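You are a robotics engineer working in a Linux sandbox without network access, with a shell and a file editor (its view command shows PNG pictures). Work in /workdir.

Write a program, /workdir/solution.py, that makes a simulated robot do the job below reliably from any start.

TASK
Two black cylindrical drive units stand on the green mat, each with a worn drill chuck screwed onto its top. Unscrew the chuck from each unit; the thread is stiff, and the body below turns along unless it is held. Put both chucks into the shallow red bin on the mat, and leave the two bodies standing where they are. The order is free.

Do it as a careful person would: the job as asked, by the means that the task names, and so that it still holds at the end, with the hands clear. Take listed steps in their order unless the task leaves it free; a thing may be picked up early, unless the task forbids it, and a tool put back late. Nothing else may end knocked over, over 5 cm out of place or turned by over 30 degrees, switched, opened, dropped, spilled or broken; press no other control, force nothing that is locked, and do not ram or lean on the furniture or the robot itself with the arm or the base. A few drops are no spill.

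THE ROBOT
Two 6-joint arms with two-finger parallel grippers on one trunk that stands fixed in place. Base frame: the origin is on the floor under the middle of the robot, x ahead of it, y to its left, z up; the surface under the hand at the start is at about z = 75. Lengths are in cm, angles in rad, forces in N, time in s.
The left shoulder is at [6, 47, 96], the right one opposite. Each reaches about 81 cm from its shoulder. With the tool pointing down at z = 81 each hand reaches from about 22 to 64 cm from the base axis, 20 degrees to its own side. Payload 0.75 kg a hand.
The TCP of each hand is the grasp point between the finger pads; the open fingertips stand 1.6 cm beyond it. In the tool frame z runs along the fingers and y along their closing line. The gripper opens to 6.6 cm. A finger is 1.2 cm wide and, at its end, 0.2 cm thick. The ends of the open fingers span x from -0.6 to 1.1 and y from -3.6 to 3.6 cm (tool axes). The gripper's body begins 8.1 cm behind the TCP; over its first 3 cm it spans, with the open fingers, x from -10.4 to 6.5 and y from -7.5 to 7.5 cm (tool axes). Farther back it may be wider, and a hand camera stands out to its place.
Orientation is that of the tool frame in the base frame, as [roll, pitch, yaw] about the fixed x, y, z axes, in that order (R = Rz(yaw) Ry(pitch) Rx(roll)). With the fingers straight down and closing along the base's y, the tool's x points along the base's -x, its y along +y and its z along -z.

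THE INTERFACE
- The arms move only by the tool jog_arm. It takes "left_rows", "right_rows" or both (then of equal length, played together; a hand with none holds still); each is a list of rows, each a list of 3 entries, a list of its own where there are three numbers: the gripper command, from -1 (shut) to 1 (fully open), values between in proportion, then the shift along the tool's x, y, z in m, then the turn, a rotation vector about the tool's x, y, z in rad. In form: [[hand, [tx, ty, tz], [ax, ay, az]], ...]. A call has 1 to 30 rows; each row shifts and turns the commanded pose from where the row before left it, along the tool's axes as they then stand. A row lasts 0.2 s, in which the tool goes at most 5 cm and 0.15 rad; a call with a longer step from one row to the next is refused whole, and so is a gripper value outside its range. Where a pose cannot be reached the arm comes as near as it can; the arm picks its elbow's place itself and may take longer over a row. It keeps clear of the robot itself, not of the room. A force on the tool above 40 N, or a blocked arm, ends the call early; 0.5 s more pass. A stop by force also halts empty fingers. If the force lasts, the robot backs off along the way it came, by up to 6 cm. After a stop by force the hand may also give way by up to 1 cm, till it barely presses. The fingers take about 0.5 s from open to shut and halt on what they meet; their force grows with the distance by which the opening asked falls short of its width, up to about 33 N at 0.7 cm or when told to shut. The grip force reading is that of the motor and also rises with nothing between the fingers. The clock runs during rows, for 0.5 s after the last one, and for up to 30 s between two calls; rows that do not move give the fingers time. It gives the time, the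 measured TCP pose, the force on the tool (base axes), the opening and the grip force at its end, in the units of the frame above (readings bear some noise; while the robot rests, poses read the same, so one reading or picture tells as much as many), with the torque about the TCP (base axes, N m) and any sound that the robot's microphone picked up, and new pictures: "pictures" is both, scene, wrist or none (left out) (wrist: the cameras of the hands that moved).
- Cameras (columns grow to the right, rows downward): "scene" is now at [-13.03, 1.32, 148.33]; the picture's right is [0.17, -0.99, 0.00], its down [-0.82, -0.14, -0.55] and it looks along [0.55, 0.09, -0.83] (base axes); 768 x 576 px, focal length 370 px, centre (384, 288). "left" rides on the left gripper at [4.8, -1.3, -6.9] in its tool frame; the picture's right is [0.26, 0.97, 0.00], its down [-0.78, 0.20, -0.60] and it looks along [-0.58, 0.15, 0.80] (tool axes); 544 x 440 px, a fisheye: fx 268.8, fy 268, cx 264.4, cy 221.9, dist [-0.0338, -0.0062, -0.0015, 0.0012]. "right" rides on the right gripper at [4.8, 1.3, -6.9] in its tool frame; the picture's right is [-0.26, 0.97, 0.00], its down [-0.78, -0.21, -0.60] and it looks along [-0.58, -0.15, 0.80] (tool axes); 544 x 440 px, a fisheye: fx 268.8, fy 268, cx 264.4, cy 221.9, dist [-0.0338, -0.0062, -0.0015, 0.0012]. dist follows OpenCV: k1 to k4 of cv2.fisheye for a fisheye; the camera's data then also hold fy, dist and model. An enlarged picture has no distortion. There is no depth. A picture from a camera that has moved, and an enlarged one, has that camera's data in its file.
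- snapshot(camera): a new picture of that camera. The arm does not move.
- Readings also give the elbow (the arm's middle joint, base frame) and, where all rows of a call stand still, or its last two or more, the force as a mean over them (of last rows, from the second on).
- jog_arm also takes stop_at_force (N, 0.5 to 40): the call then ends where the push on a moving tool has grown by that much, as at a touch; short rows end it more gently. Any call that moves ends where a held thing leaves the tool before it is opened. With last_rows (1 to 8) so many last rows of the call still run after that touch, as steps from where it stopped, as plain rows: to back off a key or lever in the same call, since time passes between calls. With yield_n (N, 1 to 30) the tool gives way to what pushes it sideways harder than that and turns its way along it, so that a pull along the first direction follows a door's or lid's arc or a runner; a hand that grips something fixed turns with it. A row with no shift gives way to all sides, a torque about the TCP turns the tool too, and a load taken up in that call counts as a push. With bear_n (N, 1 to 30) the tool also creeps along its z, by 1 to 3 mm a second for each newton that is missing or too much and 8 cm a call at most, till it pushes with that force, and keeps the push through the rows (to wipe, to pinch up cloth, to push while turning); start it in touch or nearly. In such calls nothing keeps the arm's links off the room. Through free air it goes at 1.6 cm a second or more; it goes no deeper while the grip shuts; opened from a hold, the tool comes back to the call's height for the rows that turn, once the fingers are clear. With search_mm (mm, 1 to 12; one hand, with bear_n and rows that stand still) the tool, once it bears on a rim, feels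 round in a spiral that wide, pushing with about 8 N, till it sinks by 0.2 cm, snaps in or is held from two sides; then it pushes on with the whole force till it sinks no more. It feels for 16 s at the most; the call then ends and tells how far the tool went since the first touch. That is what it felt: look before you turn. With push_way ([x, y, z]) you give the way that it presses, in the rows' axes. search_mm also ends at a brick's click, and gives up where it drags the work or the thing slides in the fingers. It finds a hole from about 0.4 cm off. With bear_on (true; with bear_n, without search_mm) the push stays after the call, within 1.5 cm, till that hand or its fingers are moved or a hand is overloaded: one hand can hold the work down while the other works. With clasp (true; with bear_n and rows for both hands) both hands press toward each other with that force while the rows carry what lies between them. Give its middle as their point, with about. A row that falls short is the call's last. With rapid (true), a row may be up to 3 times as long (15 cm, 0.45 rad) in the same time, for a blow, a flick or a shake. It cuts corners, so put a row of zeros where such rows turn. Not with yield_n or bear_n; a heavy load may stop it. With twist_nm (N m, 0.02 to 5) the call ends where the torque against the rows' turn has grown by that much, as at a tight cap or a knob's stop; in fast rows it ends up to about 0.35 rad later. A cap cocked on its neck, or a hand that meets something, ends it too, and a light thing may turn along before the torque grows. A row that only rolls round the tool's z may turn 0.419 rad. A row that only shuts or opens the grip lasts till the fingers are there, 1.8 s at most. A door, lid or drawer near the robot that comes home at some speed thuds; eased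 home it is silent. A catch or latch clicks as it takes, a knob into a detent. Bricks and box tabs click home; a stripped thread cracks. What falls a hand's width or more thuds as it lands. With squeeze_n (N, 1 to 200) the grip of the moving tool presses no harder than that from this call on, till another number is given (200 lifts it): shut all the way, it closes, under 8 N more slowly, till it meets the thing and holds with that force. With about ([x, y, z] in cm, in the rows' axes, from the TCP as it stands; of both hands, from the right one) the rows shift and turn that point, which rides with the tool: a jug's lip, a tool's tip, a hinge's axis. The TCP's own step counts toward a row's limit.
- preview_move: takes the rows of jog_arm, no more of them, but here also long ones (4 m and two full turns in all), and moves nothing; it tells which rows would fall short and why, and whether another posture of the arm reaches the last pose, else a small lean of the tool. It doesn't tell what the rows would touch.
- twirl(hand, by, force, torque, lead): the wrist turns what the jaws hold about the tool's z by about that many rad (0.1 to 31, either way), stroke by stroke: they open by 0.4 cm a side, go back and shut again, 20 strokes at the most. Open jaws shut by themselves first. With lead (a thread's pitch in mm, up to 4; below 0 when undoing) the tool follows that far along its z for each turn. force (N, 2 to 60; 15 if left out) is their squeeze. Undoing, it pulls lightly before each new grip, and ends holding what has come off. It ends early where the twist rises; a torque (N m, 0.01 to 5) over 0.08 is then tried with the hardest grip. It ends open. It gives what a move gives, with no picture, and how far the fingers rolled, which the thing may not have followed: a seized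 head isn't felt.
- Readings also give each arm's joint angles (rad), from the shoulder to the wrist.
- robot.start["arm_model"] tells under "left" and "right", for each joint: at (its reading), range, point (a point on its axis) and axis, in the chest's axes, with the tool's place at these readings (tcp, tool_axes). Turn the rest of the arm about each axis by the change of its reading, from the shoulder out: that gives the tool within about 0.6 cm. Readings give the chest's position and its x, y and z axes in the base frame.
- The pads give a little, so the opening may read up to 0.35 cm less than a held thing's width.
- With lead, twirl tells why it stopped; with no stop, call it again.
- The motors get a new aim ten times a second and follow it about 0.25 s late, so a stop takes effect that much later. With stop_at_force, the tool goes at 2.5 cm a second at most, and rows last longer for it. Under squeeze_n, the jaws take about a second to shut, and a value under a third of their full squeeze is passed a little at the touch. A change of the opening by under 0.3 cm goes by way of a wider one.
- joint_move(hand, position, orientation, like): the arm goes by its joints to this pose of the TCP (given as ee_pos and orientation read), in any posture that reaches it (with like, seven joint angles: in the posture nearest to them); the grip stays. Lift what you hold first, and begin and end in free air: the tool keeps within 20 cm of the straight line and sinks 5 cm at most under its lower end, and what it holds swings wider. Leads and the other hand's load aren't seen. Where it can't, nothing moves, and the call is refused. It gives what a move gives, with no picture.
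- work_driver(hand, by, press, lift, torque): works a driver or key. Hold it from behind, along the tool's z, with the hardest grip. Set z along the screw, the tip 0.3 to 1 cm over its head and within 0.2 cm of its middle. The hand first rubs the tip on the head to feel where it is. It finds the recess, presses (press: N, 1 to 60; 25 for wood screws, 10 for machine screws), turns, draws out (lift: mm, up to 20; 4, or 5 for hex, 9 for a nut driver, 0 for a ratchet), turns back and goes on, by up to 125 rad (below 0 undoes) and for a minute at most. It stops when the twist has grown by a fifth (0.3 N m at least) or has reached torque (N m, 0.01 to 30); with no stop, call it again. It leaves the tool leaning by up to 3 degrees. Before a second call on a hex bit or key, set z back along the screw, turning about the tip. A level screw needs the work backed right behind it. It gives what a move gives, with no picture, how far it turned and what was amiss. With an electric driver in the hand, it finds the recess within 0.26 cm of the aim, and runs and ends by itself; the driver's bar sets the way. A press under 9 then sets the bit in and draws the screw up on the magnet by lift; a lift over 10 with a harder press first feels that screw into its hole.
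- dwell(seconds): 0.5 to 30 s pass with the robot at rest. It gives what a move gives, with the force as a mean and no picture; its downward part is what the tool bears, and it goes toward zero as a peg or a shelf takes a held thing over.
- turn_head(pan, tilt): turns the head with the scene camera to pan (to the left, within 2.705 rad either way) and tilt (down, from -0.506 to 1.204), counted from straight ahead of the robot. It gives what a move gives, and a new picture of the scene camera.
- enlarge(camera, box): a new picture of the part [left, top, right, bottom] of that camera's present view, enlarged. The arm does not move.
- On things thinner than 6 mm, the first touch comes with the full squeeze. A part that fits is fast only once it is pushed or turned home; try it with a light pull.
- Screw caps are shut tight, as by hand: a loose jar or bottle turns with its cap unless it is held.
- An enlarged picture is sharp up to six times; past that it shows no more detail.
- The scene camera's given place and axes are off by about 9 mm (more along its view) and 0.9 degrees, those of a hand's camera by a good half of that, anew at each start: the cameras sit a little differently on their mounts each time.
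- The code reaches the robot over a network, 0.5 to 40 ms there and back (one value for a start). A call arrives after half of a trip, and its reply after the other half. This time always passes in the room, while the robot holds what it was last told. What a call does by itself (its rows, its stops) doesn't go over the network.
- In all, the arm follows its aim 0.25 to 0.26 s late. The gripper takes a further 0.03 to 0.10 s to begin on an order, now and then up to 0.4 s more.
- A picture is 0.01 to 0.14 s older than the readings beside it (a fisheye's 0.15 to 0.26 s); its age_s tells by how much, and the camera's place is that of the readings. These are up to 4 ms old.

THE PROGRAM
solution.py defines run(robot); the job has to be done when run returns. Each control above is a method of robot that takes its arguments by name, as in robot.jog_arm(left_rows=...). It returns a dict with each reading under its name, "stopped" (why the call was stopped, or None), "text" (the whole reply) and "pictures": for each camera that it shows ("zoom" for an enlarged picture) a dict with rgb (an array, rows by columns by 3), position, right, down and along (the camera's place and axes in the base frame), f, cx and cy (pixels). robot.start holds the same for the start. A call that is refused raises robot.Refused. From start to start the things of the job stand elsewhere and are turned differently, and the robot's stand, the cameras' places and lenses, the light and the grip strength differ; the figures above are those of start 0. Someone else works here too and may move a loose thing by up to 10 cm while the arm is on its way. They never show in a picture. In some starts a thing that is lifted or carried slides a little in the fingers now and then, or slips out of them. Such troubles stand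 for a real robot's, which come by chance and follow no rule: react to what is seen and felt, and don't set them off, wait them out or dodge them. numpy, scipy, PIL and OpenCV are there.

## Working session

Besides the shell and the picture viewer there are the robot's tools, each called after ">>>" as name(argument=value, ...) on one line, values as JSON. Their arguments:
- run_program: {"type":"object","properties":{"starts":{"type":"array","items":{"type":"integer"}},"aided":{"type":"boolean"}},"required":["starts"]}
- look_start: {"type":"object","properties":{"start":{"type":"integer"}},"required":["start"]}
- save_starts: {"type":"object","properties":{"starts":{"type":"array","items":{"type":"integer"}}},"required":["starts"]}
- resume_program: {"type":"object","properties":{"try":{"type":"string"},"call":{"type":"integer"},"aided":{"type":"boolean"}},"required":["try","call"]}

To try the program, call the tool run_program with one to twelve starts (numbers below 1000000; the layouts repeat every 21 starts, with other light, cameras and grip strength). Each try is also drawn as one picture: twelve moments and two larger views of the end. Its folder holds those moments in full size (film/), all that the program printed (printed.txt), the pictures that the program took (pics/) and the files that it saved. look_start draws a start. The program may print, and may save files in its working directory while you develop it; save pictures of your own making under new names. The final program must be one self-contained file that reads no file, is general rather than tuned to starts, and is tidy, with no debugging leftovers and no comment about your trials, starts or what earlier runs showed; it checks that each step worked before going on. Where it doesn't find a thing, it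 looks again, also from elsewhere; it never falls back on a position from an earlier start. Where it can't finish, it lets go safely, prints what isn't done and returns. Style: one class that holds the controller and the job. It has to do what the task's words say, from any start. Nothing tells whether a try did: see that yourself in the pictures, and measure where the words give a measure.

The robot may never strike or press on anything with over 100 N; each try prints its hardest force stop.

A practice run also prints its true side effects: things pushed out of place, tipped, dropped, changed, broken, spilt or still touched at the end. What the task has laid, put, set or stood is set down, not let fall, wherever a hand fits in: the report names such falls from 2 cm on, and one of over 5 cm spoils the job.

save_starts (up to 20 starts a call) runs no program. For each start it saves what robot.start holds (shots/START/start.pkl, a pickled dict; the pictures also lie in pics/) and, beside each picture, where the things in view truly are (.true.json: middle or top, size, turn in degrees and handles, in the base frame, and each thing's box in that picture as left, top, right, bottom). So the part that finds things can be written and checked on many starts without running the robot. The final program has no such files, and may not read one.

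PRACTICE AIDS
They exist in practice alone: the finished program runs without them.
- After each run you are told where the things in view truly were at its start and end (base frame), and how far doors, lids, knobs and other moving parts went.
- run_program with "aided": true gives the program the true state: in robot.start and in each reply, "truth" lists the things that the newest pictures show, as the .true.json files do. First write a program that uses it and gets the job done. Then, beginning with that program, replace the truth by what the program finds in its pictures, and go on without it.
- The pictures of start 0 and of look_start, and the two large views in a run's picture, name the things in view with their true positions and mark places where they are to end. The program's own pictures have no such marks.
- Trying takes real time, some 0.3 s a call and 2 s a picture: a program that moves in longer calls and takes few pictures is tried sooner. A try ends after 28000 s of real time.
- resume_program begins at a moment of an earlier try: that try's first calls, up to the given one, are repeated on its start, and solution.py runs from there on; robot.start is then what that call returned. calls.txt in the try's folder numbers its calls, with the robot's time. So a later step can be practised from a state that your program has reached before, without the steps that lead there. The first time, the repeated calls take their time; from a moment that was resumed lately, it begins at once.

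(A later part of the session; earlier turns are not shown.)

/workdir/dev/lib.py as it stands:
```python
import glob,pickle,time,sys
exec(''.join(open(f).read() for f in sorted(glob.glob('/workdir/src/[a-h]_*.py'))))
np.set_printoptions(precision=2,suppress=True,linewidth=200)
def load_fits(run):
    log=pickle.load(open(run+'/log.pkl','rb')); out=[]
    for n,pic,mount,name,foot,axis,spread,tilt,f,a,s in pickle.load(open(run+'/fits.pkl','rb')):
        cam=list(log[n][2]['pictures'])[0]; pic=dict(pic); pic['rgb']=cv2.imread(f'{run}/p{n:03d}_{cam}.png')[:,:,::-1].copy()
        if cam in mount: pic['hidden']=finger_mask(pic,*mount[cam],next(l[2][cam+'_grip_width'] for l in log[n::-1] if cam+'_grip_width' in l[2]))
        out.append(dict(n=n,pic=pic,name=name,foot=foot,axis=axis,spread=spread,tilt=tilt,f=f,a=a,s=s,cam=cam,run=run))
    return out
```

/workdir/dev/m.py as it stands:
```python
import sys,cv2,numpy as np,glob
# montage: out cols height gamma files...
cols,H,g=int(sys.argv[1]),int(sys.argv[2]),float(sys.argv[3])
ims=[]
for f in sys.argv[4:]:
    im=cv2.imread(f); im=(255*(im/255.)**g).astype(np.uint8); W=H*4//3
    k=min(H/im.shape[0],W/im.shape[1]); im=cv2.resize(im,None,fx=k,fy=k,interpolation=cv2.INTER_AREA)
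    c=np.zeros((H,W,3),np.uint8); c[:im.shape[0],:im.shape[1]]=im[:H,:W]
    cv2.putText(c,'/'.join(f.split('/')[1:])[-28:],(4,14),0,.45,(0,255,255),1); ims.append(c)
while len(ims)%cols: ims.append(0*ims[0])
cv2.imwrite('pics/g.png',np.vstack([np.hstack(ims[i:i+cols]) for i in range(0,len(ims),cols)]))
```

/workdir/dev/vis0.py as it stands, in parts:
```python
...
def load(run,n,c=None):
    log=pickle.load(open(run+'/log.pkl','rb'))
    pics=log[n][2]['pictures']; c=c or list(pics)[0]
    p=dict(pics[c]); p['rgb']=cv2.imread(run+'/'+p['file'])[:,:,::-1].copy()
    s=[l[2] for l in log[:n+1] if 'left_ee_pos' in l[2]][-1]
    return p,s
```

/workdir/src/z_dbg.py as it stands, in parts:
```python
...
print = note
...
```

```bash
cd /workdir; grep -v "glide" runs/020_start2/log.txt | cut -c1-220
```

```text
   fit 5 U foot [56.53 -4.45 75.  ] moved [-0.05 -0.05 -0.  ] tilt [-0. -0.] score 0.43
   fit 5 B foot [56.56 -4.42 75.  ] moved [-0.02 -0.02 -0.  ] tilt [ 0. -0.] score 0.24
   fit 6 U foot [55.37 15.76 75.  ] moved [-0.05 -0.05 -0.  ] tilt [ 0. -0.] score 0.38
   fit 6 B foot [55.39 15.81 75.  ] moved [-0.03  0.    0.  ] tilt [-0. -0.] score 0.26
   truth 6 d [54.6, 14.6, 78.6] -55/0 k [54.6, 14.6, 85.5] -55/0 p [40.9, 13.3, 77.2] -95/0 d [55.9, -5.5, 78.6] -91/0 k [55.9, -5.5, 85.5] -91/0
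SURVEY 6 bin [41.5 14.5] 85 contents 0 ('U', array([56.53, -4.45]), array([56.53, -4.45])) ('U', array([55.37, 15.76]), array([55.37, 15.76]))
SLIDE 6 [56.53 -4.45] [50.5 -6. ]
REACH 6 right heading 10 pitch 24
   fit 9 U foot [55.97 -4.49 74.88] moved [-0.51 -0.44 -0.13] tilt [ 0.4 -3.1] score 0.47
   fit 9 U foot [ 58.22 -26.8   76.09] moved [ 1.22 -2.05  1.21] tilt [ 1.4 -2.7] score -0.09
   fit 11 U foot [57.6  -4.63 74.27] moved [ 1.65 -0.24 -0.61] tilt [ 0.5 -3.9] score 0.39
   fit 13 U foot [57.8  -4.81 74.4 ] moved [ 0.06 -0.18  0.12] tilt [-0.6 -3.8] score 0.26
  offset [-0.56 -0.04 -0.12] [ 1.28 -0.36 -0.6 ]
  closed right 3.8
   truth 22 d [54.6, 14.6, 78.6] -55/0 k [54.6, 14.6, 85.5] -55/0 p [40.9, 13.3, 77.2] -95/0 d [50.3, -7.0, 78.6] -91/0 k [50.3, -7.0, 85.5] -91/0
   fit 29 U foot [50.9  -5.98 75.  ] moved [ 0.21  0.02 -0.  ] tilt [-0. -0.] score 0.41
   fit 29 B foot [50.93 -5.94 75.  ] moved [ 0.25  0.07 -0.  ] tilt [-0. -0.] score 0.26
   fit 30 U foot [55.37 15.77 75.  ] moved [ 0. -0. -0.] tilt [ 0. -0.] score 0.39
   fit 30 B foot [55.38 15.8  75.  ] moved [ 0.01  0.04 -0.  ] tilt [ 0. -0.] score 0.24
   truth 30 d [54.6, 14.6, 78.6] -55/0 k [54.6, 14.6, 85.5] -55/0 p [40.9, 13.3, 77.2] -95/0 d [50.3, -7.0, 78.6] -92/0 k [50.3, -7.0, 85.5] -92/0
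SURVEY 30 bin [41.5  14.53] 84 contents 0 ('U', array([50.9 , -5.98]), array([56.53, -4.45])) ('U', array([55.37, 15.77]), array([55.37, 15.76]))
UNSCREW 30
REACH 30 right heading 100 pitch 24
   fit 33 U foot [51.31 -5.76 74.58] moved [ 0.93  0.26 -0.29] tilt [-0.3 -0. ] score 0.53
   fit 33 U foot [ 46.84 -27.51  74.58] moved [0. 0. 0.] tilt [-0.3 -0. ] score 0.00
   fit 36 U foot [50.8  -5.84 74.91] moved [-0.36 -0.12  0.33] tilt [ 0.9 -0.3] score 0.36
   fit 38 U foot [50.61 -5.95 74.92] moved [-0.13 -0.05  0.01] tilt [1.3 0.2] score 0.34
  offset [ 0.41  0.22 -0.42] [-0.28  0.03 -0.07]
  closed right 4.1
REACH 40 left heading -80 pitch 18
   fit 43 U foot [53.19 -7.91 76.23] moved [ 1.85 -1.68  1.21] tilt [-3.4  1.9] score 0.39
   fit 43 U foot [ 49.16 -29.53  73.54] moved [ 0.36  0.29 -2.7 ] tilt [-4.   3.2] score -0.22
   fit 46 U foot [54.02 -6.27 74.96] moved [ 0.76  1.25 -1.27] tilt [-3.9 -1.1] score 0.40
   fit 48 U foot [53.77 -6.33 75.09] moved [-0.24 -0.01  0.12] tilt [-3.9 -0.8] score 0.37
  offset [ 2.29 -1.93  1.23] [ 2.87 -0.34  0.09]
   fit 52 U foot [53.56 -6.64 75.21] moved [-0.17 -0.14  0.12] tilt [-3.6  0.6] score 0.38
  closed left 3.89
   truth 55 d [54.6, 14.6, 78.6] -55/0 k [54.6, 14.6, 85.5] -55/0 p [40.9, 13.3, 77.2] -95/0 d [51.3, -7.2, 78.6] -94/1 k [51.4, -7.2, 85.6] -46/1
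  PULL False
   fit 60 U foot [53.9  -7.03 75.2 ] moved [ 0.39 -0.33 -0.  ] tilt [-3.2  1.1] score 0.37
  closed left 3.88
   truth 63 d [54.6, 14.6, 78.6] -55/0 k [54.6, 14.6, 85.5] -55/0 p [40.9, 13.3, 77.2] -95/0 d [51.5, -7.4, 78.7] -95/2 k [51.7, -7.5, 85.6] 4/2
  PULL False
   fit 68 U foot [54.05 -7.18 75.24] moved [ 0.11 -0.13  0.04] tilt [-3.5  1.2] score 0.37
  closed left 3.83
   truth 72 d [54.6, 14.6, 78.6] -55/0 k [54.6, 14.6, 85.5] -55/0 p [40.9, 13.3, 77.2] -95/0 d [51.6, -7.4, 78.7] -95/2 k [51.8, -7.5, 85.7] 57/2
  PULL False
   fit 77 U foot [54.07 -7.33 75.3 ] moved [ 0.12 -0.16  0.06] tilt [-2.7  1.2] score 0.29
  closed left 3.84
   truth 81 d [54.6, 14.6, 78.6] -55/0 k [54.6, 14.6, 85.5] -55/0 p [40.9, 13.3, 77.2] -95/0 d [51.7, -7.6, 78.8] -95/3 k [52.0, -7.9, 85.7] 107/3
  PULL False
   fit 86 U foot [53.94 -7.3  75.26] moved [-0.1   0.03 -0.04] tilt [-2.5  1.2] score 0.30
  closed left 3.86
   truth 89 d [54.6, 14.6, 78.6] -55/0 k [54.6, 14.6, 85.5] -55/0 p [40.9, 13.3, 77.2] -95/0 d [51.6, -7.6, 78.8] -96/3 k [52.0, -7.8, 85.8] 157/3
  PULL False
   fit 94 U foot [54.   -7.36 75.35] moved [ 0.07 -0.08  0.09] tilt [-2.4  1. ] score 0.37
  closed left 3.8
   truth 97 d [54.6, 14.6, 78.6] -55/0 k [54.6, 14.6, 85.5] -55/0 p [40.9, 13.3, 77.2] -95/0 d [51.5, -7.5, 78.7] -96/2 k [51.8, -7.6, 85.7] -153/2
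  PULL False
   fit 102 U foot [54.   -7.24 75.39] moved [-0.03  0.1   0.04] tilt [-2.6  0.9] score 0.34
  closed left 3.85
   truth 105 d [54.6, 14.6, 78.6] -55/0 k [54.6, 14.6, 85.5] -55/0 p [40.9, 13.3, 77.2] -95/0 d [51.7, -7.6, 78.7] -97/3 k [52.0, -7.8, 85.7] -102/3
  PULL False
   fit 110 U foot [54.07 -7.44 75.29] moved [ 0.12 -0.15 -0.1 ] tilt [-2.3  1.3] score 0.35
  closed left 3.9
   truth 115 d [54.6, 14.6, 78.6] -55/0 k [54.6, 14.6, 85.5] -55/0 p [40.9, 13.3, 77.2] -95/0 d [51.7, -7.7, 78.7] -97/3 k [52.0, -7.8, 85.7] -54/3
  PULL False
   fit 120 U foot [54.03 -7.28 75.25] moved [-0.04  0.08 -0.04] tilt [-2.3  0.7] score 0.33
  closed left 3.91
   truth 123 d [54.6, 14.6, 78.6] -55/0 k [54.6, 14.6, 85.5] -55/0 p [40.9, 13.3, 77.2] -95/0 d [51.4, -7.5, 78.7] -96/2 k [53.2, -7.4, 87.0] -2/4
  PULL False
   fit 128 U foot [54.17 -6.84 75.59] moved [-0.02  0.42  0.33] tilt [-3.5  0.5] score 0.09
TROUBLE 128 the left hand has lost sight of its part
   truth 129 d [54.6, 14.6, 78.6] -55/0 k [54.6, 14.6, 85.5] -55/0 p [40.8, 13.3, 77.2] -95/0 d [51.4, -7.5, 78.6] -96/1 k [49.6, 3.1, 77.1] -30/90
Trying again: the left hand has lost sight of its part
   fit 138 U foot [46.67 -5.85 75.  ] moved [-4.23  0.13 -0.  ] tilt [0. 0.] score 0.15
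   fit 138 B foot [51.86 -6.39 75.  ] moved [ 0.97 -0.41 -0.  ] tilt [ 0. -0.] score 0.47
   fit 139 U foot [55.37 15.77 75.  ] moved [ 0. -0. -0.] tilt [ 0. -0.] score 0.39
   fit 139 B foot [55.4  15.81 75.  ] moved [ 0.03  0.04 -0.  ] tilt [ 0. -0.] score 0.25
   truth 139 d [54.6, 14.6, 78.6] -55/0 k [54.6, 14.6, 85.5] -55/0 p [40.8, 13.3, 77.2] -95/0 d [51.3, -7.4, 78.6] -96/0 k [49.6, 3.1, 77.1] -30/90
SURVEY 139 bin [41.43 14.53] 84 contents 0 ('B', array([51.86, -6.39]), array([56.53, -4.45])) ('U', array([55.37, 15.77]), array([55.37, 15.76]))
SLIDE 139 [55.37 15.77] [40. -6.]
REACH 139 left heading -80 pitch 25
   fit 142 U foot [54.05 13.81 75.28] moved [-3.66  0.05 -0.95] tilt [-0.3  0.6] score 0.51
   fit 142 U foot [57.68 35.71 75.44] moved [ 0.13 -0.27  0.16] tilt [-0.3  0.5] score 0.01
   fit 144 U foot [55.73 13.86 76.16] moved [1.41 0.19 0.87] tilt [-2.5  1.7] score 0.52
   fit 146 U foot [55.84 13.9  75.99] moved [ 0.02  0.16 -0.17] tilt [-3.1  2.6] score 0.50
  offset [-1.32 -1.95  0.28] [ 0.47 -1.86  0.99]
  closed left 3.73
   truth 157 d [39.3, -7.1, 78.7] -55/1 k [39.4, -7.3, 85.6] -55/1 p [40.1, 13.3, 77.2] -99/0 d [51.3, -7.4, 78.6] -96/0 k [36.9, -0.4, 77.1] 175/90
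   fit 164 U foot [46.64 -5.86 75.  ] moved [-5.22  0.53  0.  ] tilt [ 0. -0.] score 0.11
   fit 164 B foot [51.88 -6.39 75.  ] moved [ 0.01 -0.01 -0.  ] tilt [ 0. -0.] score 0.45
   fit 165 U foot [39.87 -6.12 75.  ] moved [-0.5  -0.29 -0.  ] tilt [-0.  -0.1] score 0.37
   fit 165 B foot [39.95 -6.07 75.  ] moved [-0.42 -0.24 -0.  ] tilt [ 0. -0.] score 0.32
   truth 165 d [39.3, -7.0, 78.6] -55/0 k [39.3, -7.0, 85.5] -55/0 p [40.1, 13.3, 77.2] -99/0 d [51.3, -7.4, 78.6] -96/0 k [36.9, -0.4, 77.1] 175/90
SURVEY 165 bin [40.73 14.61] 81 contents 0 ('B', array([51.88, -6.39]), array([56.53, -4.45])) ('U', array([39.87, -6.12]), array([55.37, 15.76]))
UNSCREW 165
REACH 165 right heading 100 pitch 24
   fit 168 U foot [40.35 -5.86 74.54] moved [ 0.03  0.05 -0.04] tilt [-0.3  0.1] score 0.54
   fit 168 U foot [26.09 -6.96 74.97] moved [-2.33 -1.43  0.42] tilt [-0.8 -0.3] score 0.03
   fit 170 U foot [39.73 -6.26 74.66] moved [-0.47 -0.26  0.11] tilt [0.8 1.2] score 0.35
   fit 172 U foot [39.49 -6.2  74.65] moved [-0.21  0.02 -0.01] tilt [1.1 0.9] score 0.33
  offset [ 0.48  0.26 -0.45] [-0.39 -0.09 -0.34]
  closed right 4.1
REACH 176 left heading -80 pitch 18
   fit 179 U foot [41.85 -8.16 76.14] moved [2.84 0.05 0.84] tilt [-3.6  1. ] score 0.39
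   fit 179 U foot [31.07 -7.9  76.73] moved [ 1.18 -0.02  0.59] tilt [-3.9  1. ] score 0.07
   fit 181 U foot [42.68 -6.21 74.71] moved [ 0.74  1.62 -1.43] tilt [-4.2 -1.5] score 0.40
   fit 183 U foot [42.3  -6.16 74.73] moved [-0.31  0.01  0.02] tilt [-3.7 -1.8] score 0.37
  offset [ 1.98 -2.04  1.14] [ 2.43 -0.05 -0.27]
   fit 189 U foot [42.14 -6.5  74.81] moved [-0.15 -0.15  0.09] tilt [-3.6 -0.4] score 0.42
  closed left 3.94
   truth 192 d [40.0, -7.0, 78.8] -57/1 k [40.1, -6.9, 85.7] -12/1 p [40.1, 13.3, 77.2] -99/0 d [51.3, -7.4, 78.6] -96/0 k [36.9, -0.4, 77.1] 175/90
  PULL False
   fit 197 U foot [42.28 -6.55 74.82] moved [ 0.17 -0.01  0.02] tilt [-3.4 -0.1] score 0.46
  closed left 3.88
   truth 200 d [39.9, -7.1, 78.7] -57/1 k [40.1, -7.1, 85.6] 34/1 p [40.1, 13.3, 77.2] -99/0 d [51.3, -7.4, 78.6] -96/0 k [36.9, -0.4, 77.1] 175/90
  PULL False
   fit 205 U foot [42.38 -6.66 74.83] moved [ 0.11 -0.16  0.01] tilt [-3.3 -0.5] score 0.46
  closed left 3.8
   truth 208 d [39.9, -7.1, 78.7] -57/1 k [40.1, -7.2, 85.6] 82/1 p [40.1, 13.3, 77.2] -99/0 d [51.3, -7.4, 78.6] -96/0 k [36.9, -0.4, 77.1] 175/90
  PULL False
   fit 213 U foot [42.35 -6.65 74.79] moved [-0.01  0.03 -0.04] tilt [-3.1 -0.4] score 0.48
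  closed left 3.88
   truth 216 d [40.1, -7.1, 78.7] -57/1 k [40.2, -7.1, 85.6] 131/1 p [40.1, 13.3, 77.2] -99/0 d [51.3, -7.4, 78.6] -96/0 k [36.9, -0.4, 77.1] 175/90
  PULL False
   fit 221 U foot [42.41 -6.76 74.87] moved [-0.   -0.06  0.07] tilt [-3.6 -0. ] score 0.32
  closed left 3.87
   truth 224 d [40.0, -7.2, 78.7] -57/1 k [40.2, -7.2, 85.6] -180/1 p [40.1, 13.3, 77.2] -99/0 d [51.3, -7.4, 78.6] -96/0 k [36.9, -0.4, 77.1] 175/90
  PULL False
   fit 229 U foot [42.49 -6.76 74.86] moved [ 0.07 -0.04 -0.01] tilt [-3.7 -0.3] score 0.39
  closed left 3.93
   truth 232 d [40.0, -7.2, 78.7] -57/1 k [40.2, -7.2, 85.7] -132/1 p [40.1, 13.3, 77.2] -99/0 d [51.3, -7.4, 78.6] -96/0 k [36.9, -0.4, 77.1] 175/90
  PULL False
   fit 237 U foot [42.59 -6.78 74.95] moved [ 0.09 -0.04  0.09] tilt [-3.8 -0.4] score 0.40
  closed left 3.81
   truth 240 d [40.1, -7.3, 78.7] -57/3 k [40.4, -7.5, 85.7] -82/3 p [40.1, 13.3, 77.2] -99/0 d [51.3, -7.4, 78.6] -96/0 k [36.9, -0.4, 77.1] 175/90
  PULL False
   fit 245 U foot [42.63 -7.02 74.94] moved [ 0.02 -0.17 -0.02] tilt [-3.9  0.1] score 0.38
  closed left 3.81
   truth 248 d [40.2, -7.3, 78.7] -58/3 k [40.5, -7.4, 85.7] -32/3 p [40.1, 13.3, 77.2] -99/0 d [51.3, -7.4, 78.6] -96/0 k [36.9, -0.4, 77.1] 175/90
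  PULL False
   fit 253 U foot [42.47 -6.75 75.  ] moved [-0.01  0.17  0.06] tilt [-2.8 -0.7] score 0.34
  closed left 3.91
   truth 258 d [40.2, -7.2, 78.8] -58/2 k [40.5, -7.3, 85.8] 17/2 p [40.1, 13.3, 77.2] -99/0 d [51.3, -7.4, 78.6] -96/0 k [36.9, -0.4, 77.1] 175/90
  PULL False
   fit 263 U foot [42.41 -6.73 74.92] moved [-0.15  0.06 -0.08] tilt [-3.5 -0.4] score 0.35
  closed left 3.96
   truth 266 d [40.0, -7.2, 78.7] -57/3 k [41.3, -6.9, 86.3] 66/2 p [40.1, 13.3, 77.2] -99/0 d [51.3, -7.4, 78.6] -96/0 k [36.9, -0.4, 77.1] 175/90
  PULL True
DELIVER 268
   binfit [-2.3  -0.13 -0.77] -2.4 mismatch 0.05
   truth 280 d [39.9, -7.1, 78.7] -57/2 k [40.3, 18.2, 77.4] 130/90 p [40.1, 13.3, 77.2] -99/0 d [51.3, -7.4, 78.6] -96/0 k [36.9, -0.4, 77.1] 175/90
   fit 290 U foot [48.19 -5.97 74.99] moved [-3.68  0.42 -0.  ] tilt [-0. -0.] score 0.07
   fit 290 B foot [51.87 -6.39 74.99] moved [-0. -0. -0.] tilt [ 0. -0.] score 0.48
   fit 291 U foot [35.34 -5.43 75.  ] moved [-4.53  0.68 -0.  ] tilt [ 0. -0.] score 0.17
   fit 291 B foot [40.36 -6.03 75.  ] moved [ 0.49  0.09 -0.  ] tilt [ 0. -0.] score 0.45
   truth 291 d [39.8, -7.0, 78.6] -57/0 k [40.3, 18.2, 77.4] 130/90 p [40.1, 13.3, 77.2] -99/0 d [51.3, -7.4, 78.6] -96/0 k [36.9, -0.4, 77.1] 175/90
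SURVEY 291 bin [40.72 14.53] 80 contents 104 ('B', array([51.87, -6.39]), array([56.53, -4.45])) ('B', array([40.36, -6.03]), array([55.37, 15.76]))
SLIDE 291 [40.36 -6.03] [55.37 15.76]
REACH 291 left heading -50 pitch 58
   fit 294 B foot [40.39 -5.99 73.96] moved [ 0.32  2.07 -1.4 ] tilt [-0.3 -1.5] score 0.47
   fit 294 B foot [28.01 -5.86 73.13] moved [-0.8  -0.2  -0.83] tilt [ 0.5 -1.3] score 0.10
   fit 296 B foot [40.41 -6.03 74.33] moved [ 0.08 -0.09  0.36] tilt [ 0.4 -2.1] score 0.55
   fit 298 B foot [40.46 -6.06 74.53] moved [ 0.07 -0.07  0.2 ] tilt [ 0.7 -2.7] score 0.56
  offset [ 0.03  0.03 -1.03] [ 0.1  -0.03 -0.47]
  closed left 4.49
   truth 311 d [55.3, 14.9, 78.6] -57/0 k [40.3, 18.2, 77.4] 130/90 p [40.1, 13.3, 77.2] -99/0 d [51.3, -7.4, 78.6] -96/0 k [36.9, -0.4, 77.1] 175/90
   fit 318 U foot [46.65 -5.86 74.99] moved [-5.22  0.53  0.  ] tilt [-0. -0.] score 0.11
   fit 318 B foot [51.88 -6.39 74.99] moved [ 0. -0. -0.] tilt [ 0. -0.] score 0.48
   fit 319 U foot [50.53 14.78 75.  ] moved [-4.63 -0.68  0.  ] tilt [ 0. -0.] score 0.14
   fit 319 B foot [56.05 16.08 74.99] moved [ 0.89  0.61 -0.  ] tilt [ 0. -0.] score 0.39
   truth 319 d [55.3, 14.9, 78.6] -57/0 k [40.3, 18.2, 77.4] 130/90 p [40.1, 13.3, 77.2] -99/0 d [51.3, -7.4, 78.6] -96/0 k [36.9, -0.4, 77.1] 175/90
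SURVEY 319 bin [40.72 14.53] 80 contents 104 ('B', array([51.88, -6.39]), array([56.53, -4.45])) ('B', array([56.05, 16.08]), array([55.37, 15.76]))
SLIDE 319 [51.88 -6.39] [56.53 -4.45]
REACH 319 right heading 10 pitch 24
   fit 322 B foot [51.67 -6.83 74.49] moved [-0.72 -0.87 -0.06] tilt [-0.3 -1.9] score 0.51
   fit 322 B foot [ 47.46 -29.74  75.37] moved [-0.01 -0.43  0.88] tilt [-0.2 -1.8] score -0.39
   fit 324 B foot [51.66 -7.36 74.33] moved [-0.12 -0.58 -0.16] tilt [-1.7 -2.7] score 0.43
   fit 326 B foot [51.95 -7.45 74.45] moved [ 0.3  -0.12  0.12] tilt [-1.5 -2.9] score 0.36
  offset [-0.21 -0.44 -0.51] [ 0.08 -1.06 -0.54]
  closed right 4.03
   truth 334 d [55.3, 14.9, 78.6] -57/0 k [40.3, 18.2, 77.4] 130/90 p [40.1, 13.3, 77.2] -99/0 d [56.2, -5.8, 78.6] -96/0 k [36.9, -0.4, 77.1] 175/90
   fit 341 U foot [51.15 -4.35 74.99] moved [-5.25  0.13 -0.  ] tilt [-0.  0.] score 0.12
   fit 341 B foot [56.76 -4.76 74.99] moved [ 0.37 -0.28 -0.  ] tilt [ 0. -0.] score 0.47
   fit 342 U foot [52.14 15.13 74.99] moved [-3.91 -0.95  0.  ] tilt [-0.  0.] score 0.08
   fit 342 B foot [56.05 16.08 74.99] moved [-0.  0. -0.] tilt [ 0. -0.] score 0.39
   truth 342 d [55.3, 14.9, 78.6] -57/0 k [40.3, 18.2, 77.4] 130/90 p [40.1, 13.3, 77.2] -99/0 d [56.2, -5.8, 78.6] -96/0 k [36.9, -0.4, 77.1] 175/90
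SURVEY 342 bin [40.7  14.57] 81 contents 104 ('B', array([56.76, -4.76]), array([56.53, -4.45])) ('B', array([56.05, 16.08]), array([55.37, 15.76]))
end 343 t627 cpu116
```

View /workdir/runs/020_start2/film.png

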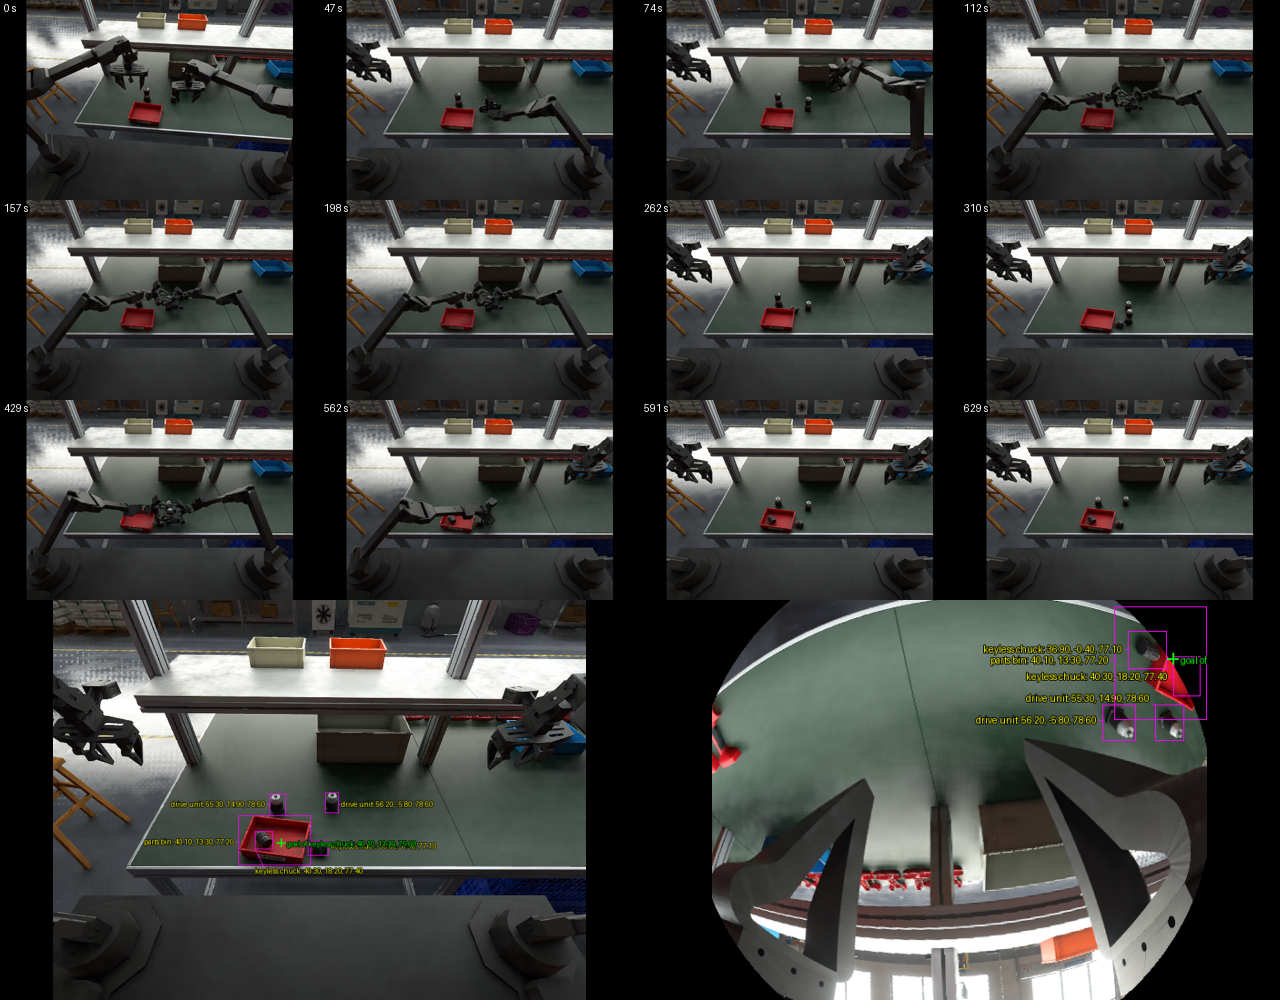

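```bash
cd /workdir; awk '/glide (11[3-9]|12[0-7]|25[6-9]|26[0-9]|27[0-9]) /' runs/020_start2/log.txt | cut -c1-200; echo; grep -v glide runs/020_start5/log.txt | grep -v "fit.*B foot" | cut -c1-170 | sed 's/p \?\[40.*\/0 d/d/' | head -120
```

```text
  glide 113 l t217 p [53.5 -7.4 86.2] miss [-0.12 -0.09  0.09] qmiss [ -2  -2   5 -16  -4  20] tau [ 0.5  1.  -0.1] q [ 1.1   0.92  1.47 -0.68 -1.17] w 6.61
  glide 115 l t221 p [53.  -7.7 85.5] miss [-0.76 -0.48 -0.59] qmiss [-11   4   4  -4  10  15] tau [ 2.3 -0.7 -1.6] q [ 1.    1.14 -0.87 -0.41  0.75] w 3.87
  glide 116 l t223 p [52.7 -7.5 85.4] miss [-0.18  0.17 -1.23] qmiss [ -2  15   7   4  -8 -17] tau [-1.6 -3.7 -0.9] q [ 0.98  1.16 -0.89 -0.4   0.76] w 3.87
  glide 117 l t224 p [52.9 -7.8 85.5] miss [-0.02 -0.01 -0.02] qmiss [  1  -2   3  22   2 -16] tau [ 1.   1.2 -1.4] q [ 1.    1.15 -0.84 -0.4   0.73] w 3.87
  glide 119 l t229 p [53.8 -7.4 86.4] miss [ 0.11 -0.06  0.36] qmiss [  0   0  -2 -20  -4  12] tau [-0.4 -1.3  0.8] q [ 1.1   0.91  1.47 -0.68 -1.18] w 6.54
  glide 121 l t231 p [53.7 -7.2 85.8] miss [ 0.06  0.03 -0.24] qmiss [ 1  5 -4  6  2 -2] tau [ 0.6  0.9 -0.7] q [ 1.1   0.91  1.51 -0.67 -1.2 ] w 6.54
  glide 123 l t236 p [54.1 -7.3 86.3] miss [ 0.39 -0.07  0.27] qmiss [  5   6 -19  -4   4  -4] tau [ 0.4 -1.2 -0.8] q [ 1.    1.12 -0.88 -0.41  0.75] w 3.87
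  glide 124 l t237 p [53.7 -7.3 86.7] miss [-0.35 -0.02 -0.84] qmiss [ -4   6  11  17  -1 -10] tau [ 0.2 -1.7 -1.9] q [ 0.98  1.14 -0.9  -0.4   0.78] w 3.87
  glide 125 l t239 p [54.  -7.1 86. ] miss [-0.09  0.14 -0.28] qmiss [ 1 -2  8 -2  3 -6] tau [-0.8  0.6 -0.4] q [ 1.    1.13 -0.88 -0.41  0.74] w 3.87
  glide 127 l t244 p [54.1 -7.2 87. ] miss [0.47 0.05 1.01] qmiss [  6  -6  -9 -13  -5  28] tau [-0.  -0.3  1. ] q [ 1.09  0.9   1.49 -0.68 -1.17] w 6.58
  glide 256 l t475 p [42.2 -6.7 85.6] miss [ 0.21  0.31 -0.15] qmiss [  4  -1   9 -15   2  15] tau [ 0.1  0.6 -0.5] q [ 0.81  1.51  0.98 -0.63 -0.64] w 6.57
  glide 258 l t479 p [41.4 -7.2 85.3] miss [-0.64 -0.25 -0.48] qmiss [-12   4   0 -17   7  18] tau [2.7 0.5 1. ] q [ 0.82  1.52 -0.94 -0.66  0.7 ] w 3.86
  glide 259 l t481 p [41.2 -7.1 85.4] miss [-0.15  0.14 -1.14] qmiss [ -2  19   1   4  -5 -11] tau [-0.3 -4.3 -0.6] q [ 0.82  1.52 -0.96 -0.65  0.71] w 3.87
  glide 260 l t482 p [41.2 -7.2 85.3] miss [-0.18  0.02  0.05] qmiss [-3 -2  7  7 -5 -9] tau [-0.4  0.1 -0.2] q [ 0.82  1.52 -0.93 -0.66  0.69] w 3.85
  glide 262 l t486 p [42.2 -6.7 85.8] miss [0.24 0.27 0.03] qmiss [ 6 -3  2 13  2 -5] tau [-0.7  1.3 -0.6] q [ 0.81  1.51  1.01 -0.63 -0.66] w 6.57
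  glide 264 l t488 p [41.8 -6.7 85.6] miss [ 0.05  0.16 -0.08] qmiss [ 1 -2  5 -1  3  2] tau [-0.4 -0.9 -1.3] q [ 0.81  1.52  0.97 -0.64 -0.62] w 6.57
  glide 266 l t493 p [42.2 -6.7 85.8] miss [0.33 0.17 0.07] qmiss [  3   1  -5 -21  -4  18] tau [ 0.7 -1.2  0.8] q [ 0.82  1.52 -0.92 -0.69  0.68] w 3.95
  glide 267 l t494 p [41.7 -7.1 86.8] miss [-0.4  -0.36 -0.15] qmiss [ -7   3  -3  11   1 -10] tau [ 0.1 -1.3 -0.5] q [ 0.8   1.52 -0.94 -0.67  0.7 ] w 3.95
  glide 268 l t497 p [42.1 -6.5 89.5] miss [ 0.18  0.26 -0.25] qmiss [ 4  1  2 -9 -1  9] tau [ 0.3 -1.2 -0.6] q [ 0.73  1.54 -1.02 -0.65  0.79] w 3.95
  glide 269 l t502 p [43.3 17.9 88.6] miss [-0.04  0.08  0.23] qmiss [ -3  -4  -2  11 -10  -8] tau [-0.2 -0.8 -1.7] q [ 0.47  1.52 -2.84 -1.13  1.59] w 3.95
  glide 271 l t505 p [40.9 17.7 82.2] miss [-0.13  0.04  0.1 ] qmiss [-4 -6  7  4  3 -7] tau [-0.3 -0.6 -0.5] q [ 0.53  1.66 -2.82 -0.94  1.48] w 3.95
  glide 272 l t506 p [41.1 18.  81. ] miss [ 0.17  0.23 -0.02] qmiss [ 7  0  0 -4 -2  8] tau [ 0.2 -0.8  1.1] q [ 0.55  1.67 -2.81 -0.92  1.48] w 3.95
  glide 273 l t508 p [40.9 17.4 80.1] miss [ 0.02 -0.28  0.11] qmiss [ -7   1  -4   7  -1 -13] tau [-0.2 -1.  -2.7] q [ 0.57  1.67 -2.79 -0.9   1.45] w 3.95
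  glide 274 l t509 p [40.9 18.1 78.8] miss [-0.02  0.41 -0.19] qmiss [  9   1   5 -10  -2  19] tau [-0.4 -1.2 -2.6] q [ 0.6   1.68 -2.8  -0.87  1.47] w 3.95
  glide 275 l t511 p [41.3 17.8 77.9] miss [0.42 0.05 0.25] qmiss [  4  -5   1  14  10 -11] tau [-1.   0.2  1.4] q [ 0.62  1.68 -2.77 -0.83  1.43] w 3.81
  glide 276 l t512 p [40.9 17.7 77. ] miss [-0.05 -0.03  0.21] qmiss [  2  -6   0 -13  -3   8] tau [ 0.4 -0.1 -1.4] q [ 0.63  1.68 -2.79 -0.83  1.44] w 3.81
  glide 277 l t514 p [41.3 17.6 77. ] miss [ 0.35 -0.15  1.04] qmiss [ -3 -21  -2  19 -10 -12] tau [0.2 4.6 2.9] q [ 0.64  1.68 -2.75 -0.82  1.41] w 3.81
  glide 278 l t515 p [41.3 17.5 77. ] miss [ 0.   -0.06 -0.01] qmiss [  3   0  -1 -12   2   9] tau [-0.1 -1.6 -1.9] q [ 0.64  1.68 -2.77 -0.82  1.42] w 3.81

   fit 5 U foot [50.66  0.56 75.  ] moved [-0.05 -0.05 -0.  ] tilt [-0. -0.] score 0.41
   fit 6 U foot [ 69.17 -23.9   75.  ] moved [-0.03 -0.04 -0.  ] tilt [-0. -0.] score 0.43
   truth 6 d [50.8, 1.0, 78.6] 44/0 k [50.8, 1.0, 85.5] 44/0 d [69.4, -23.4, 78.6] -26/0 k [69.4, -23.4, 85.5] -26/0
SURVEY 6 bin [ 39.9  -24.05] 127 contents 0 ('U', array([50.66,  0.56]), array([50.66,  0.56])) ('U', array([ 69.17, -23.9 ]), array([ 69.17, -23.9 ]))
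UNSCREW 6
REACH 6 left heading -95 pitch 24
   fit 9 U foot [50.43  1.19 73.53] moved [-0.51  0.26 -1.49] tilt [-2.1 -2.9] score 0.54
   fit 9 U foot [31.92 25.64 73.53] moved [0. 0. 0.] tilt [-2.1 -2.9] score 0.00
   fit 11 U foot [50.12 -0.53 73.91] moved [-0.46 -1.52  0.38] tilt [-3.3 -1.4] score 0.43
   fit 13 U foot [50.2  -0.63 74.36] moved [ 0.04 -0.13  0.44] tilt [-3.6 -1.5] score 0.31
  offset [-0.24  0.64 -1.47] [-0.47 -1.19 -0.64]
  closed left 4.05
REACH 16 right heading 85 pitch 18
   fit 19 U foot [51.36  2.11 75.02] moved [0.64 1.7  0.02] tilt [-0.4  1.1] score 0.45
   fit 19 U foot [32.85 26.56 75.02] moved [-0.  0.  0.] tilt [-0.4  1.1] score 0.00
   fit 21 U foot [51.85  1.92 75.8 ] moved [ 0.53 -0.28  0.78] tilt [-0.1  0.4] score 0.38
   fit 23 U foot [51.84  2.02 75.8 ] moved [-0.09 -0.06 -0.  ] tilt [-0.7 -0.8] score 0.32
  offset [0.69 1.55 0.02] [1.17 1.47 0.8 ]
   fit 27 U foot [52.32  1.03 75.42] moved [ 0.49 -1.01 -0.38] tilt [-0.6 -0.9] score 0.37
  closed right 3.66
   truth 31 d [50.8, 1.1, 78.7] 44/2 k [50.9, 0.9, 85.6] 90/2 d [69.4, -23.4, 78.6] -26/0 k [69.4, -23.4, 85.5] -26/0
  PULL False
   fit 36 U foot [52.51  1.3  75.54] moved [ 0.22 -0.04  0.11] tilt [-0.4 -3.3] score 0.35
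  closed right 3.69
   truth 40 d [51.0, 1.3, 78.7] 44/2 k [51.1, 1.0, 85.7] 132/2 d [69.4, -23.4, 78.6] -26/0 k [69.4, -23.4, 85.5] -26/0
  PULL False
   fit 45 U foot [52.65  1.35 75.57] moved [0.08 0.08 0.03] tilt [-0.9 -3.1] score 0.40
  closed right 3.64
   truth 48 d [50.9, 1.2, 78.7] 44/2 k [50.9, 1.0, 85.6] 157/2 d [69.4, -23.4, 78.6] -26/0 k [69.4, -23.4, 85.5] -26/0
  PULL False
   fit 53 U foot [52.64  1.37 75.53] moved [-0.08  0.1  -0.04] tilt [-1.4 -2.5] score 0.33
  closed right 3.66
   truth 56 d [50.9, 1.3, 78.7] 44/1 k [50.9, 1.1, 85.6] -157/1 d [69.4, -23.4, 78.6] -26/0 k [69.4, -23.4, 85.5] -26/0
  PULL False
   fit 61 U foot [52.89  1.43 75.5 ] moved [ 0.32  0.17 -0.02] tilt [-0.9 -1.6] score 0.24
  closed right 3.62
   truth 64 d [51.1, 1.4, 78.7] 45/2 k [51.2, 1.2, 85.7] -113/2 d [69.4, -23.4, 78.6] -26/0 k [69.4, -23.4, 85.5] -26/0
  PULL False
   fit 69 U foot [52.81  1.43 75.45] moved [-0.05 -0.05 -0.05] tilt [-0.6 -2. ] score 0.32
  closed right 3.61
   truth 72 d [50.9, 1.2, 78.8] 45/3 k [51.0, 0.8, 85.7] -69/3 d [69.4, -23.4, 78.6] -26/0 k [69.4, -23.4, 85.5] -26/0
  PULL False
   fit 77 U foot [52.71  1.27 75.47] moved [-0.06 -0.19  0.02] tilt [-0.3 -2.3] score 0.27
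  closed right 3.66
   truth 82 d [50.9, 1.2, 78.8] 45/4 k [51.0, 0.7, 85.8] -25/4 d [69.4, -23.4, 78.6] -26/0 k [69.4, -23.4, 85.5] -26/0
  PULL False
   fit 87 U foot [52.68  1.32 75.54] moved [-0.03 -0.03  0.07] tilt [-0.2 -2.9] score 0.29
  closed right 3.63
   truth 90 d [50.8, 1.0, 78.9] 46/5 k [50.9, 0.4, 85.8] 21/5 d [69.4, -23.4, 78.6] -26/0 k [69.4, -23.4, 85.5] -26/0
  PULL False
   fit 95 U foot [52.49  1.23 75.55] moved [-0.09 -0.02  0.01] tilt [ 0.6 -2.4] score 0.21
  closed right 3.62
   truth 98 d [50.8, 1.1, 78.9] 46/5 k [51.0, 0.5, 85.8] 65/5 d [69.4, -23.4, 78.6] -26/0 k [69.4, -23.4, 85.5] -26/0
  PULL False
   fit 103 U foot [52.37  1.15 75.54] moved [-0.07  0.04 -0.01] tilt [ 0.9 -1.4] score 0.16
  closed right 3.54
   truth 106 d [50.8, 1.1, 78.9] 47/6 k [51.0, 0.4, 85.9] 109/6 d [69.4, -23.4, 78.6] -26/0 k [69.4, -23.4, 85.5] -26/0
  PULL False
   fit 111 U foot [52.21  1.11 75.62] moved [-0.11 -0.23  0.07] tilt [ 1.3 -2.9] score 0.23
  closed right 3.65
   truth 114 d [50.8, 1.1, 78.9] 47/6 k [51.0, 0.4, 85.9] 142/6 d [69.4, -23.4, 78.6] -26/0 k [69.4, -23.4, 85.5] -26/0
  PULL True
DELIVER 116
   binfit [-1.08  0.05 -0.34] -0.6 mismatch 0.13
   truth 126 d [50.7, 1.1, 78.9] 46/5 k [36.4, -18.4, 77.5] -150/90 d [69.4, -23.4, 78.6] -26/0 k [69.4, -23.4, 85.5] -26/0
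   fit 136 U foot [45.48  0.92 75.  ] moved [-5.18  0.37  0.  ] tilt [0. 0.] score 0.14
   fit 137 U foot [ 69.17 -23.9   75.  ] moved [-0.   -0.01 -0.  ] tilt [-0. -0.] score 0.43
   truth 137 d [50.7, 1.4, 78.6] 47/0 k [36.3, -18.4, 77.5] -150/90 d [69.4, -23.4, 78.6] -26/0 k [69.4, -23.4, 85.5] -26/0
SURVEY 137 bin [ 39.99 -24.06] 127 contents 113 ('B', array([50.58,  1.01]), array([50.66,  0.56])) ('U', array([ 69.17, -23.9 ]), array([ 69.17, -23.9 ]))
SLIDE 137 [ 69.17 -23.9 ] [40.  -1.5]
REACH 137 right heading 0 pitch 43
   fit 140 U foot [ 70.06 -23.68  73.75] moved [ 1.64 -1.59 -0.95] tilt [ 2.8 -1.6] score 0.44
   fit 140 U foot [ 88.66 -48.59  73.75] moved [-0.  0.  0.] tilt [ 2.8 -1.6] score 0.00
   fit 142 U foot [ 69.39 -23.55  74.87] moved [-0.85  0.05  1.12] tilt [ 1.5 -2.2] score 0.54
   fit 145 U foot [ 69.58 -23.74  74.94] moved [ 0.19 -0.18  0.07] tilt [ 1.5 -2.1] score 0.45
  offset [ 0.89  0.22 -1.25] [ 0.41  0.16 -0.05]
  closed right 4.43
   truth 158 d [50.7, 1.4, 78.6] 47/0 k [36.3, -18.4, 77.5] -150/90 d [40.5, -0.8, 78.6] -25/0 k [40.5, -0.8, 85.5] -25/0
   fit 165 U foot [46.94  0.89 75.  ] moved [-3.63 -0.11  0.  ] tilt [-0. -0.] score 0.08
   fit 166 U foot [40.27 -1.27 75.  ] moved [ 0.33  0.21 -0.  ] tilt [-0. -0.] score 0.39
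   truth 166 d [50.7, 1.4, 78.6] 47/0 k [36.3, -18.4, 77.5] -150/90 d [40.5, -0.8, 78.6] -25/0 k [40.5, -0.8, 85.5] -25/0
SURVEY 166 bin [ 40.02 -24.09] 127 contents 113 ('B', array([50.58,  1.  ]), array([50.66,  0.56])) ('U', array([40.27, -1.27]), array([ 69.17, -23.9 ]))
UNSCREW 166
REACH 166 left heading -80 pitch 24
   fit 169 U foot [40.57 -1.5  73.53] moved [ 0.15 -1.18 -0.01] tilt [-2.9 -2.4] score 0.53
   fit 169 U foot [28.33 -3.51 73.4 ] moved [-1.77  0.2  -0.13] tilt [-1.7 -3. ] score 0.06
   fit 171 U foot [39.9  -2.46 74.63] moved [-0.73 -0.79  1.1 ] tilt [-3.5 -1.1] score 0.36
   fit 174 U foot [40.12 -2.54 74.84] moved [ 0.22 -0.1   0.21] tilt [-3.5 -1.3] score 0.39
  offset [ 0.29 -0.23 -1.46] [-0.15 -1.27 -0.16]
  closed left 4.08
REACH 176 right heading 100 pitch 18
   fit 179 U foot [40.87 -0.   75.74] moved [-0.34  1.01  1.99] tilt [-0.3 -0.3] score 0.44
   fit 179 U foot [29.36 -2.53 76.63] moved [-1.18 -0.24  0.9 ] tilt [-0.2 -0.3] score -0.02
   fit 181 U foot [41.46 -0.43 75.89] moved [ 0.57 -0.41  0.15] tilt [-0.6 -0.2] score 0.37
   fit 183 U foot [41.16 -0.35 75.84] moved [-0.19 -0.03 -0.05] tilt [ 0.4 -1. ] score 0.33
  offset [0.6  1.27 0.75] [0.89 0.91 0.84]
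   fit 188 U foot [41.56 -0.7  75.54] moved [ 0.31 -0.45 -0.3 ] tilt [-0.3 -1.8] score 0.37
  closed right 3.91
   truth 191 d [50.7, 1.4, 78.6] 47/0 k [36.3, -18.4, 77.5] -150/90 d [40.6, -0.9, 78.7] -25/2 k [40.6, -1.0, 85.6] 20/2
  PULL False
   fit 196 U foot [41.45 -0.75 75.57] moved [-0.17 -0.06  0.04] tilt [-0.8 -1.9] score 0.38
  closed right 3.82
   truth 199 d [50.7, 1.4, 78.6] 47/0 k [36.3, -18.4, 77.5] -150/90 d [40.6, -0.9, 78.6] -25/1 k [40.5, -0.9, 85.6] 65/1
  PULL False
   fit 204 U foot [41.42 -0.64 75.66] moved [0.03 0.06 0.09] tilt [-0.3 -2.3] score 0.38
  closed right 3.77
   truth 207 d [50.7, 1.4, 78.6] 47/0 k [36.3, -18.4, 77.5] -150/90 d [40.5, -0.9, 78.6] -25/1 k [40.5, -1.0, 85.6] 110/1
  PULL False
   fit 212 U foot [41.4  -0.64 75.61] moved [-0.02 -0.06 -0.06] tilt [-0.3 -2.7] score 0.41
  closed right 3.83
   truth 215 d [50.7, 1.4, 78.6] 47/0 k [36.3, -18.4, 77.5] -150/90 d [40.5, -0.9, 78.7] -26/1 k [40.4, -1.0, 85.6] 155/1
  PULL False
   fit 220 U foot [41.5  -0.62 75.68] moved [0.07 0.02 0.07] tilt [-0.5 -2.7] score 0.39
  closed right 3.82
   truth 223 d [50.7, 1.4, 78.6] 47/0 k [36.3, -18.4, 77.5] -150/90 d [40.6, -0.8, 78.6] -25/1 k [40.6, -0.9, 85.6] -161/1
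  PULL False
   fit 228 U foot [41.51 -0.57 75.62] moved [ 0.04  0.06 -0.06] tilt [-0.3 -2.6] score 0.35
  closed right 3.98
   truth 231 d [50.7, 1.4, 78.6] 47/0 k [36.3, -18.4, 77.5] -150/90 d [40.8, -0.6, 78.6] -25/0 k [40.7, -0.6, 85.6] -117/0
  PULL False
```

```bash
cd /workdir; python3 dev/m.py 6 200 1 runs/020_start5/fit0{19,21,23,27,36,45,53,61,69,77,87,95}U.jpg runs/020_start5/fit1{03,11}U.jpg runs/020_start2/fit0{52,77,86}U.jpg runs/020_start2/fit128U.jpg runs/020_start?/bin*.jpg runs/020_start5/p103_right.png; python3 - <<'EOF'
exec(open('/workdir/dev/lib.py').read())
log=pickle.load(open('/workdir/runs/020_start5/log.pkl','rb'))
for n in (15,16,27,31,32,33,36,45,53,61,69,77,87,95,103,111):
    r=[l[2] for l in log[:n+1] if 'left_ee_pos' in l[2]][-1]; print(n,np.array(r['left_ee_pos']),np.degrees(r['left_orientation']).round(1),r['left_grip_width'],r['left_ft_force'],np.array(r['left_joint angles']).round(3)*1000)
EOF
```

```text
15 [49.82 -0.99 78.53] [172.   64.   77.8] 6.59 [9.7, -6.6, -4.4] [  590.  1096.     0.  1086.  1449.   897. -2082.]
16 [49.72 -0.94 78.44] [171.8  64.1  77.5] 4.05 [7.6, -5.9, 0.4] [  590.  1096.     0.  1093.  1456.   897. -2094.]
27 [49.68 -0.88 78.45] [172.3  64.1  78. ] 4.05 [1.8, -1.3, -1.1] [  588.  1094.     0.  1096.  1456.   901. -2093.]
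31 [49.85 -0.79 78.54] [172.9  64.1  78.8] 4.05 [-2.9, 3.1, 0.0] [  586.  1094.     0.  1091.  1452.   901. -2082.]
32 [49.86 -0.83 78.59] [172.8  64.2  78.8] 4.06 [-3.6, 2.6, -0.3] [  586.  1093.     0.  1091.  1452.   901. -2080.]
33 [49.91 -0.74 78.57] [172.8  64.1  78.7] 4.06 [-1.0, 1.6, 0.9] [  585.  1093.     0.  1091.  1450.   901. -2080.]
36 [49.89 -0.74 78.56] [172.4  64.   78.3] 4.06 [-0.8, 1.8, -1.3] [  585.  1094.     0.  1089.  1449.   901. -2082.]
45 [49.9  -0.72 78.52] [172.3  63.9  78.1] 4.06 [1.8, 0.4, 0.1] [  585.  1094.     0.  1089.  1447.   901. -2082.]
53 [49.89 -0.68 78.47] [172.1  63.7  77.7] 4.06 [1.7, 0.7, -2.8] [  585.  1094.     0.  1091.  1443.   901. -2084.]
61 [50.08 -0.56 78.51] [172.1  63.9  78.1] 4.05 [2.3, 1.3, -2.5] [  581.  1094.     0.  1089.  1447.   901. -2086.]
69 [50.06 -0.62 78.51] [172.2  63.9  78.2] 4.05 [1.8, 0.5, -2.2] [  583.  1094.     0.  1091.  1447.   899. -2084.]
77 [49.99 -0.68 78.56] [172.2  63.9  78.1] 4.04 [1.2, 0.5, -2.5] [  585.  1093.     0.  1089.  1447.   901. -2084.]
87 [49.93 -0.8  78.59] [172.3  64.   78.1] 4.04 [0.8, 0.5, -2.1] [  586.  1093.     0.  1089.  1449.   901. -2082.]
95 [49.87 -0.81 78.65] [172.2  64.   78. ] 4.04 [2.0, -0.5, -1.7] [  586.  1093.     0.  1089.  1449.   901. -2082.]
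103 [49.86 -0.83 78.67] [172.3  64.1  78. ] 4.03 [0.8, -0.1, -1.2] [  586.  1093.     0.  1089.  1449.   901. -2082.]
111 [49.83 -0.85 78.7 ] [172.3  64.1  78. ] 4.03 [1.0, -0.4, -1.2] [  586.  1093.     0.  1089.  1449.   902. -2082.]
```

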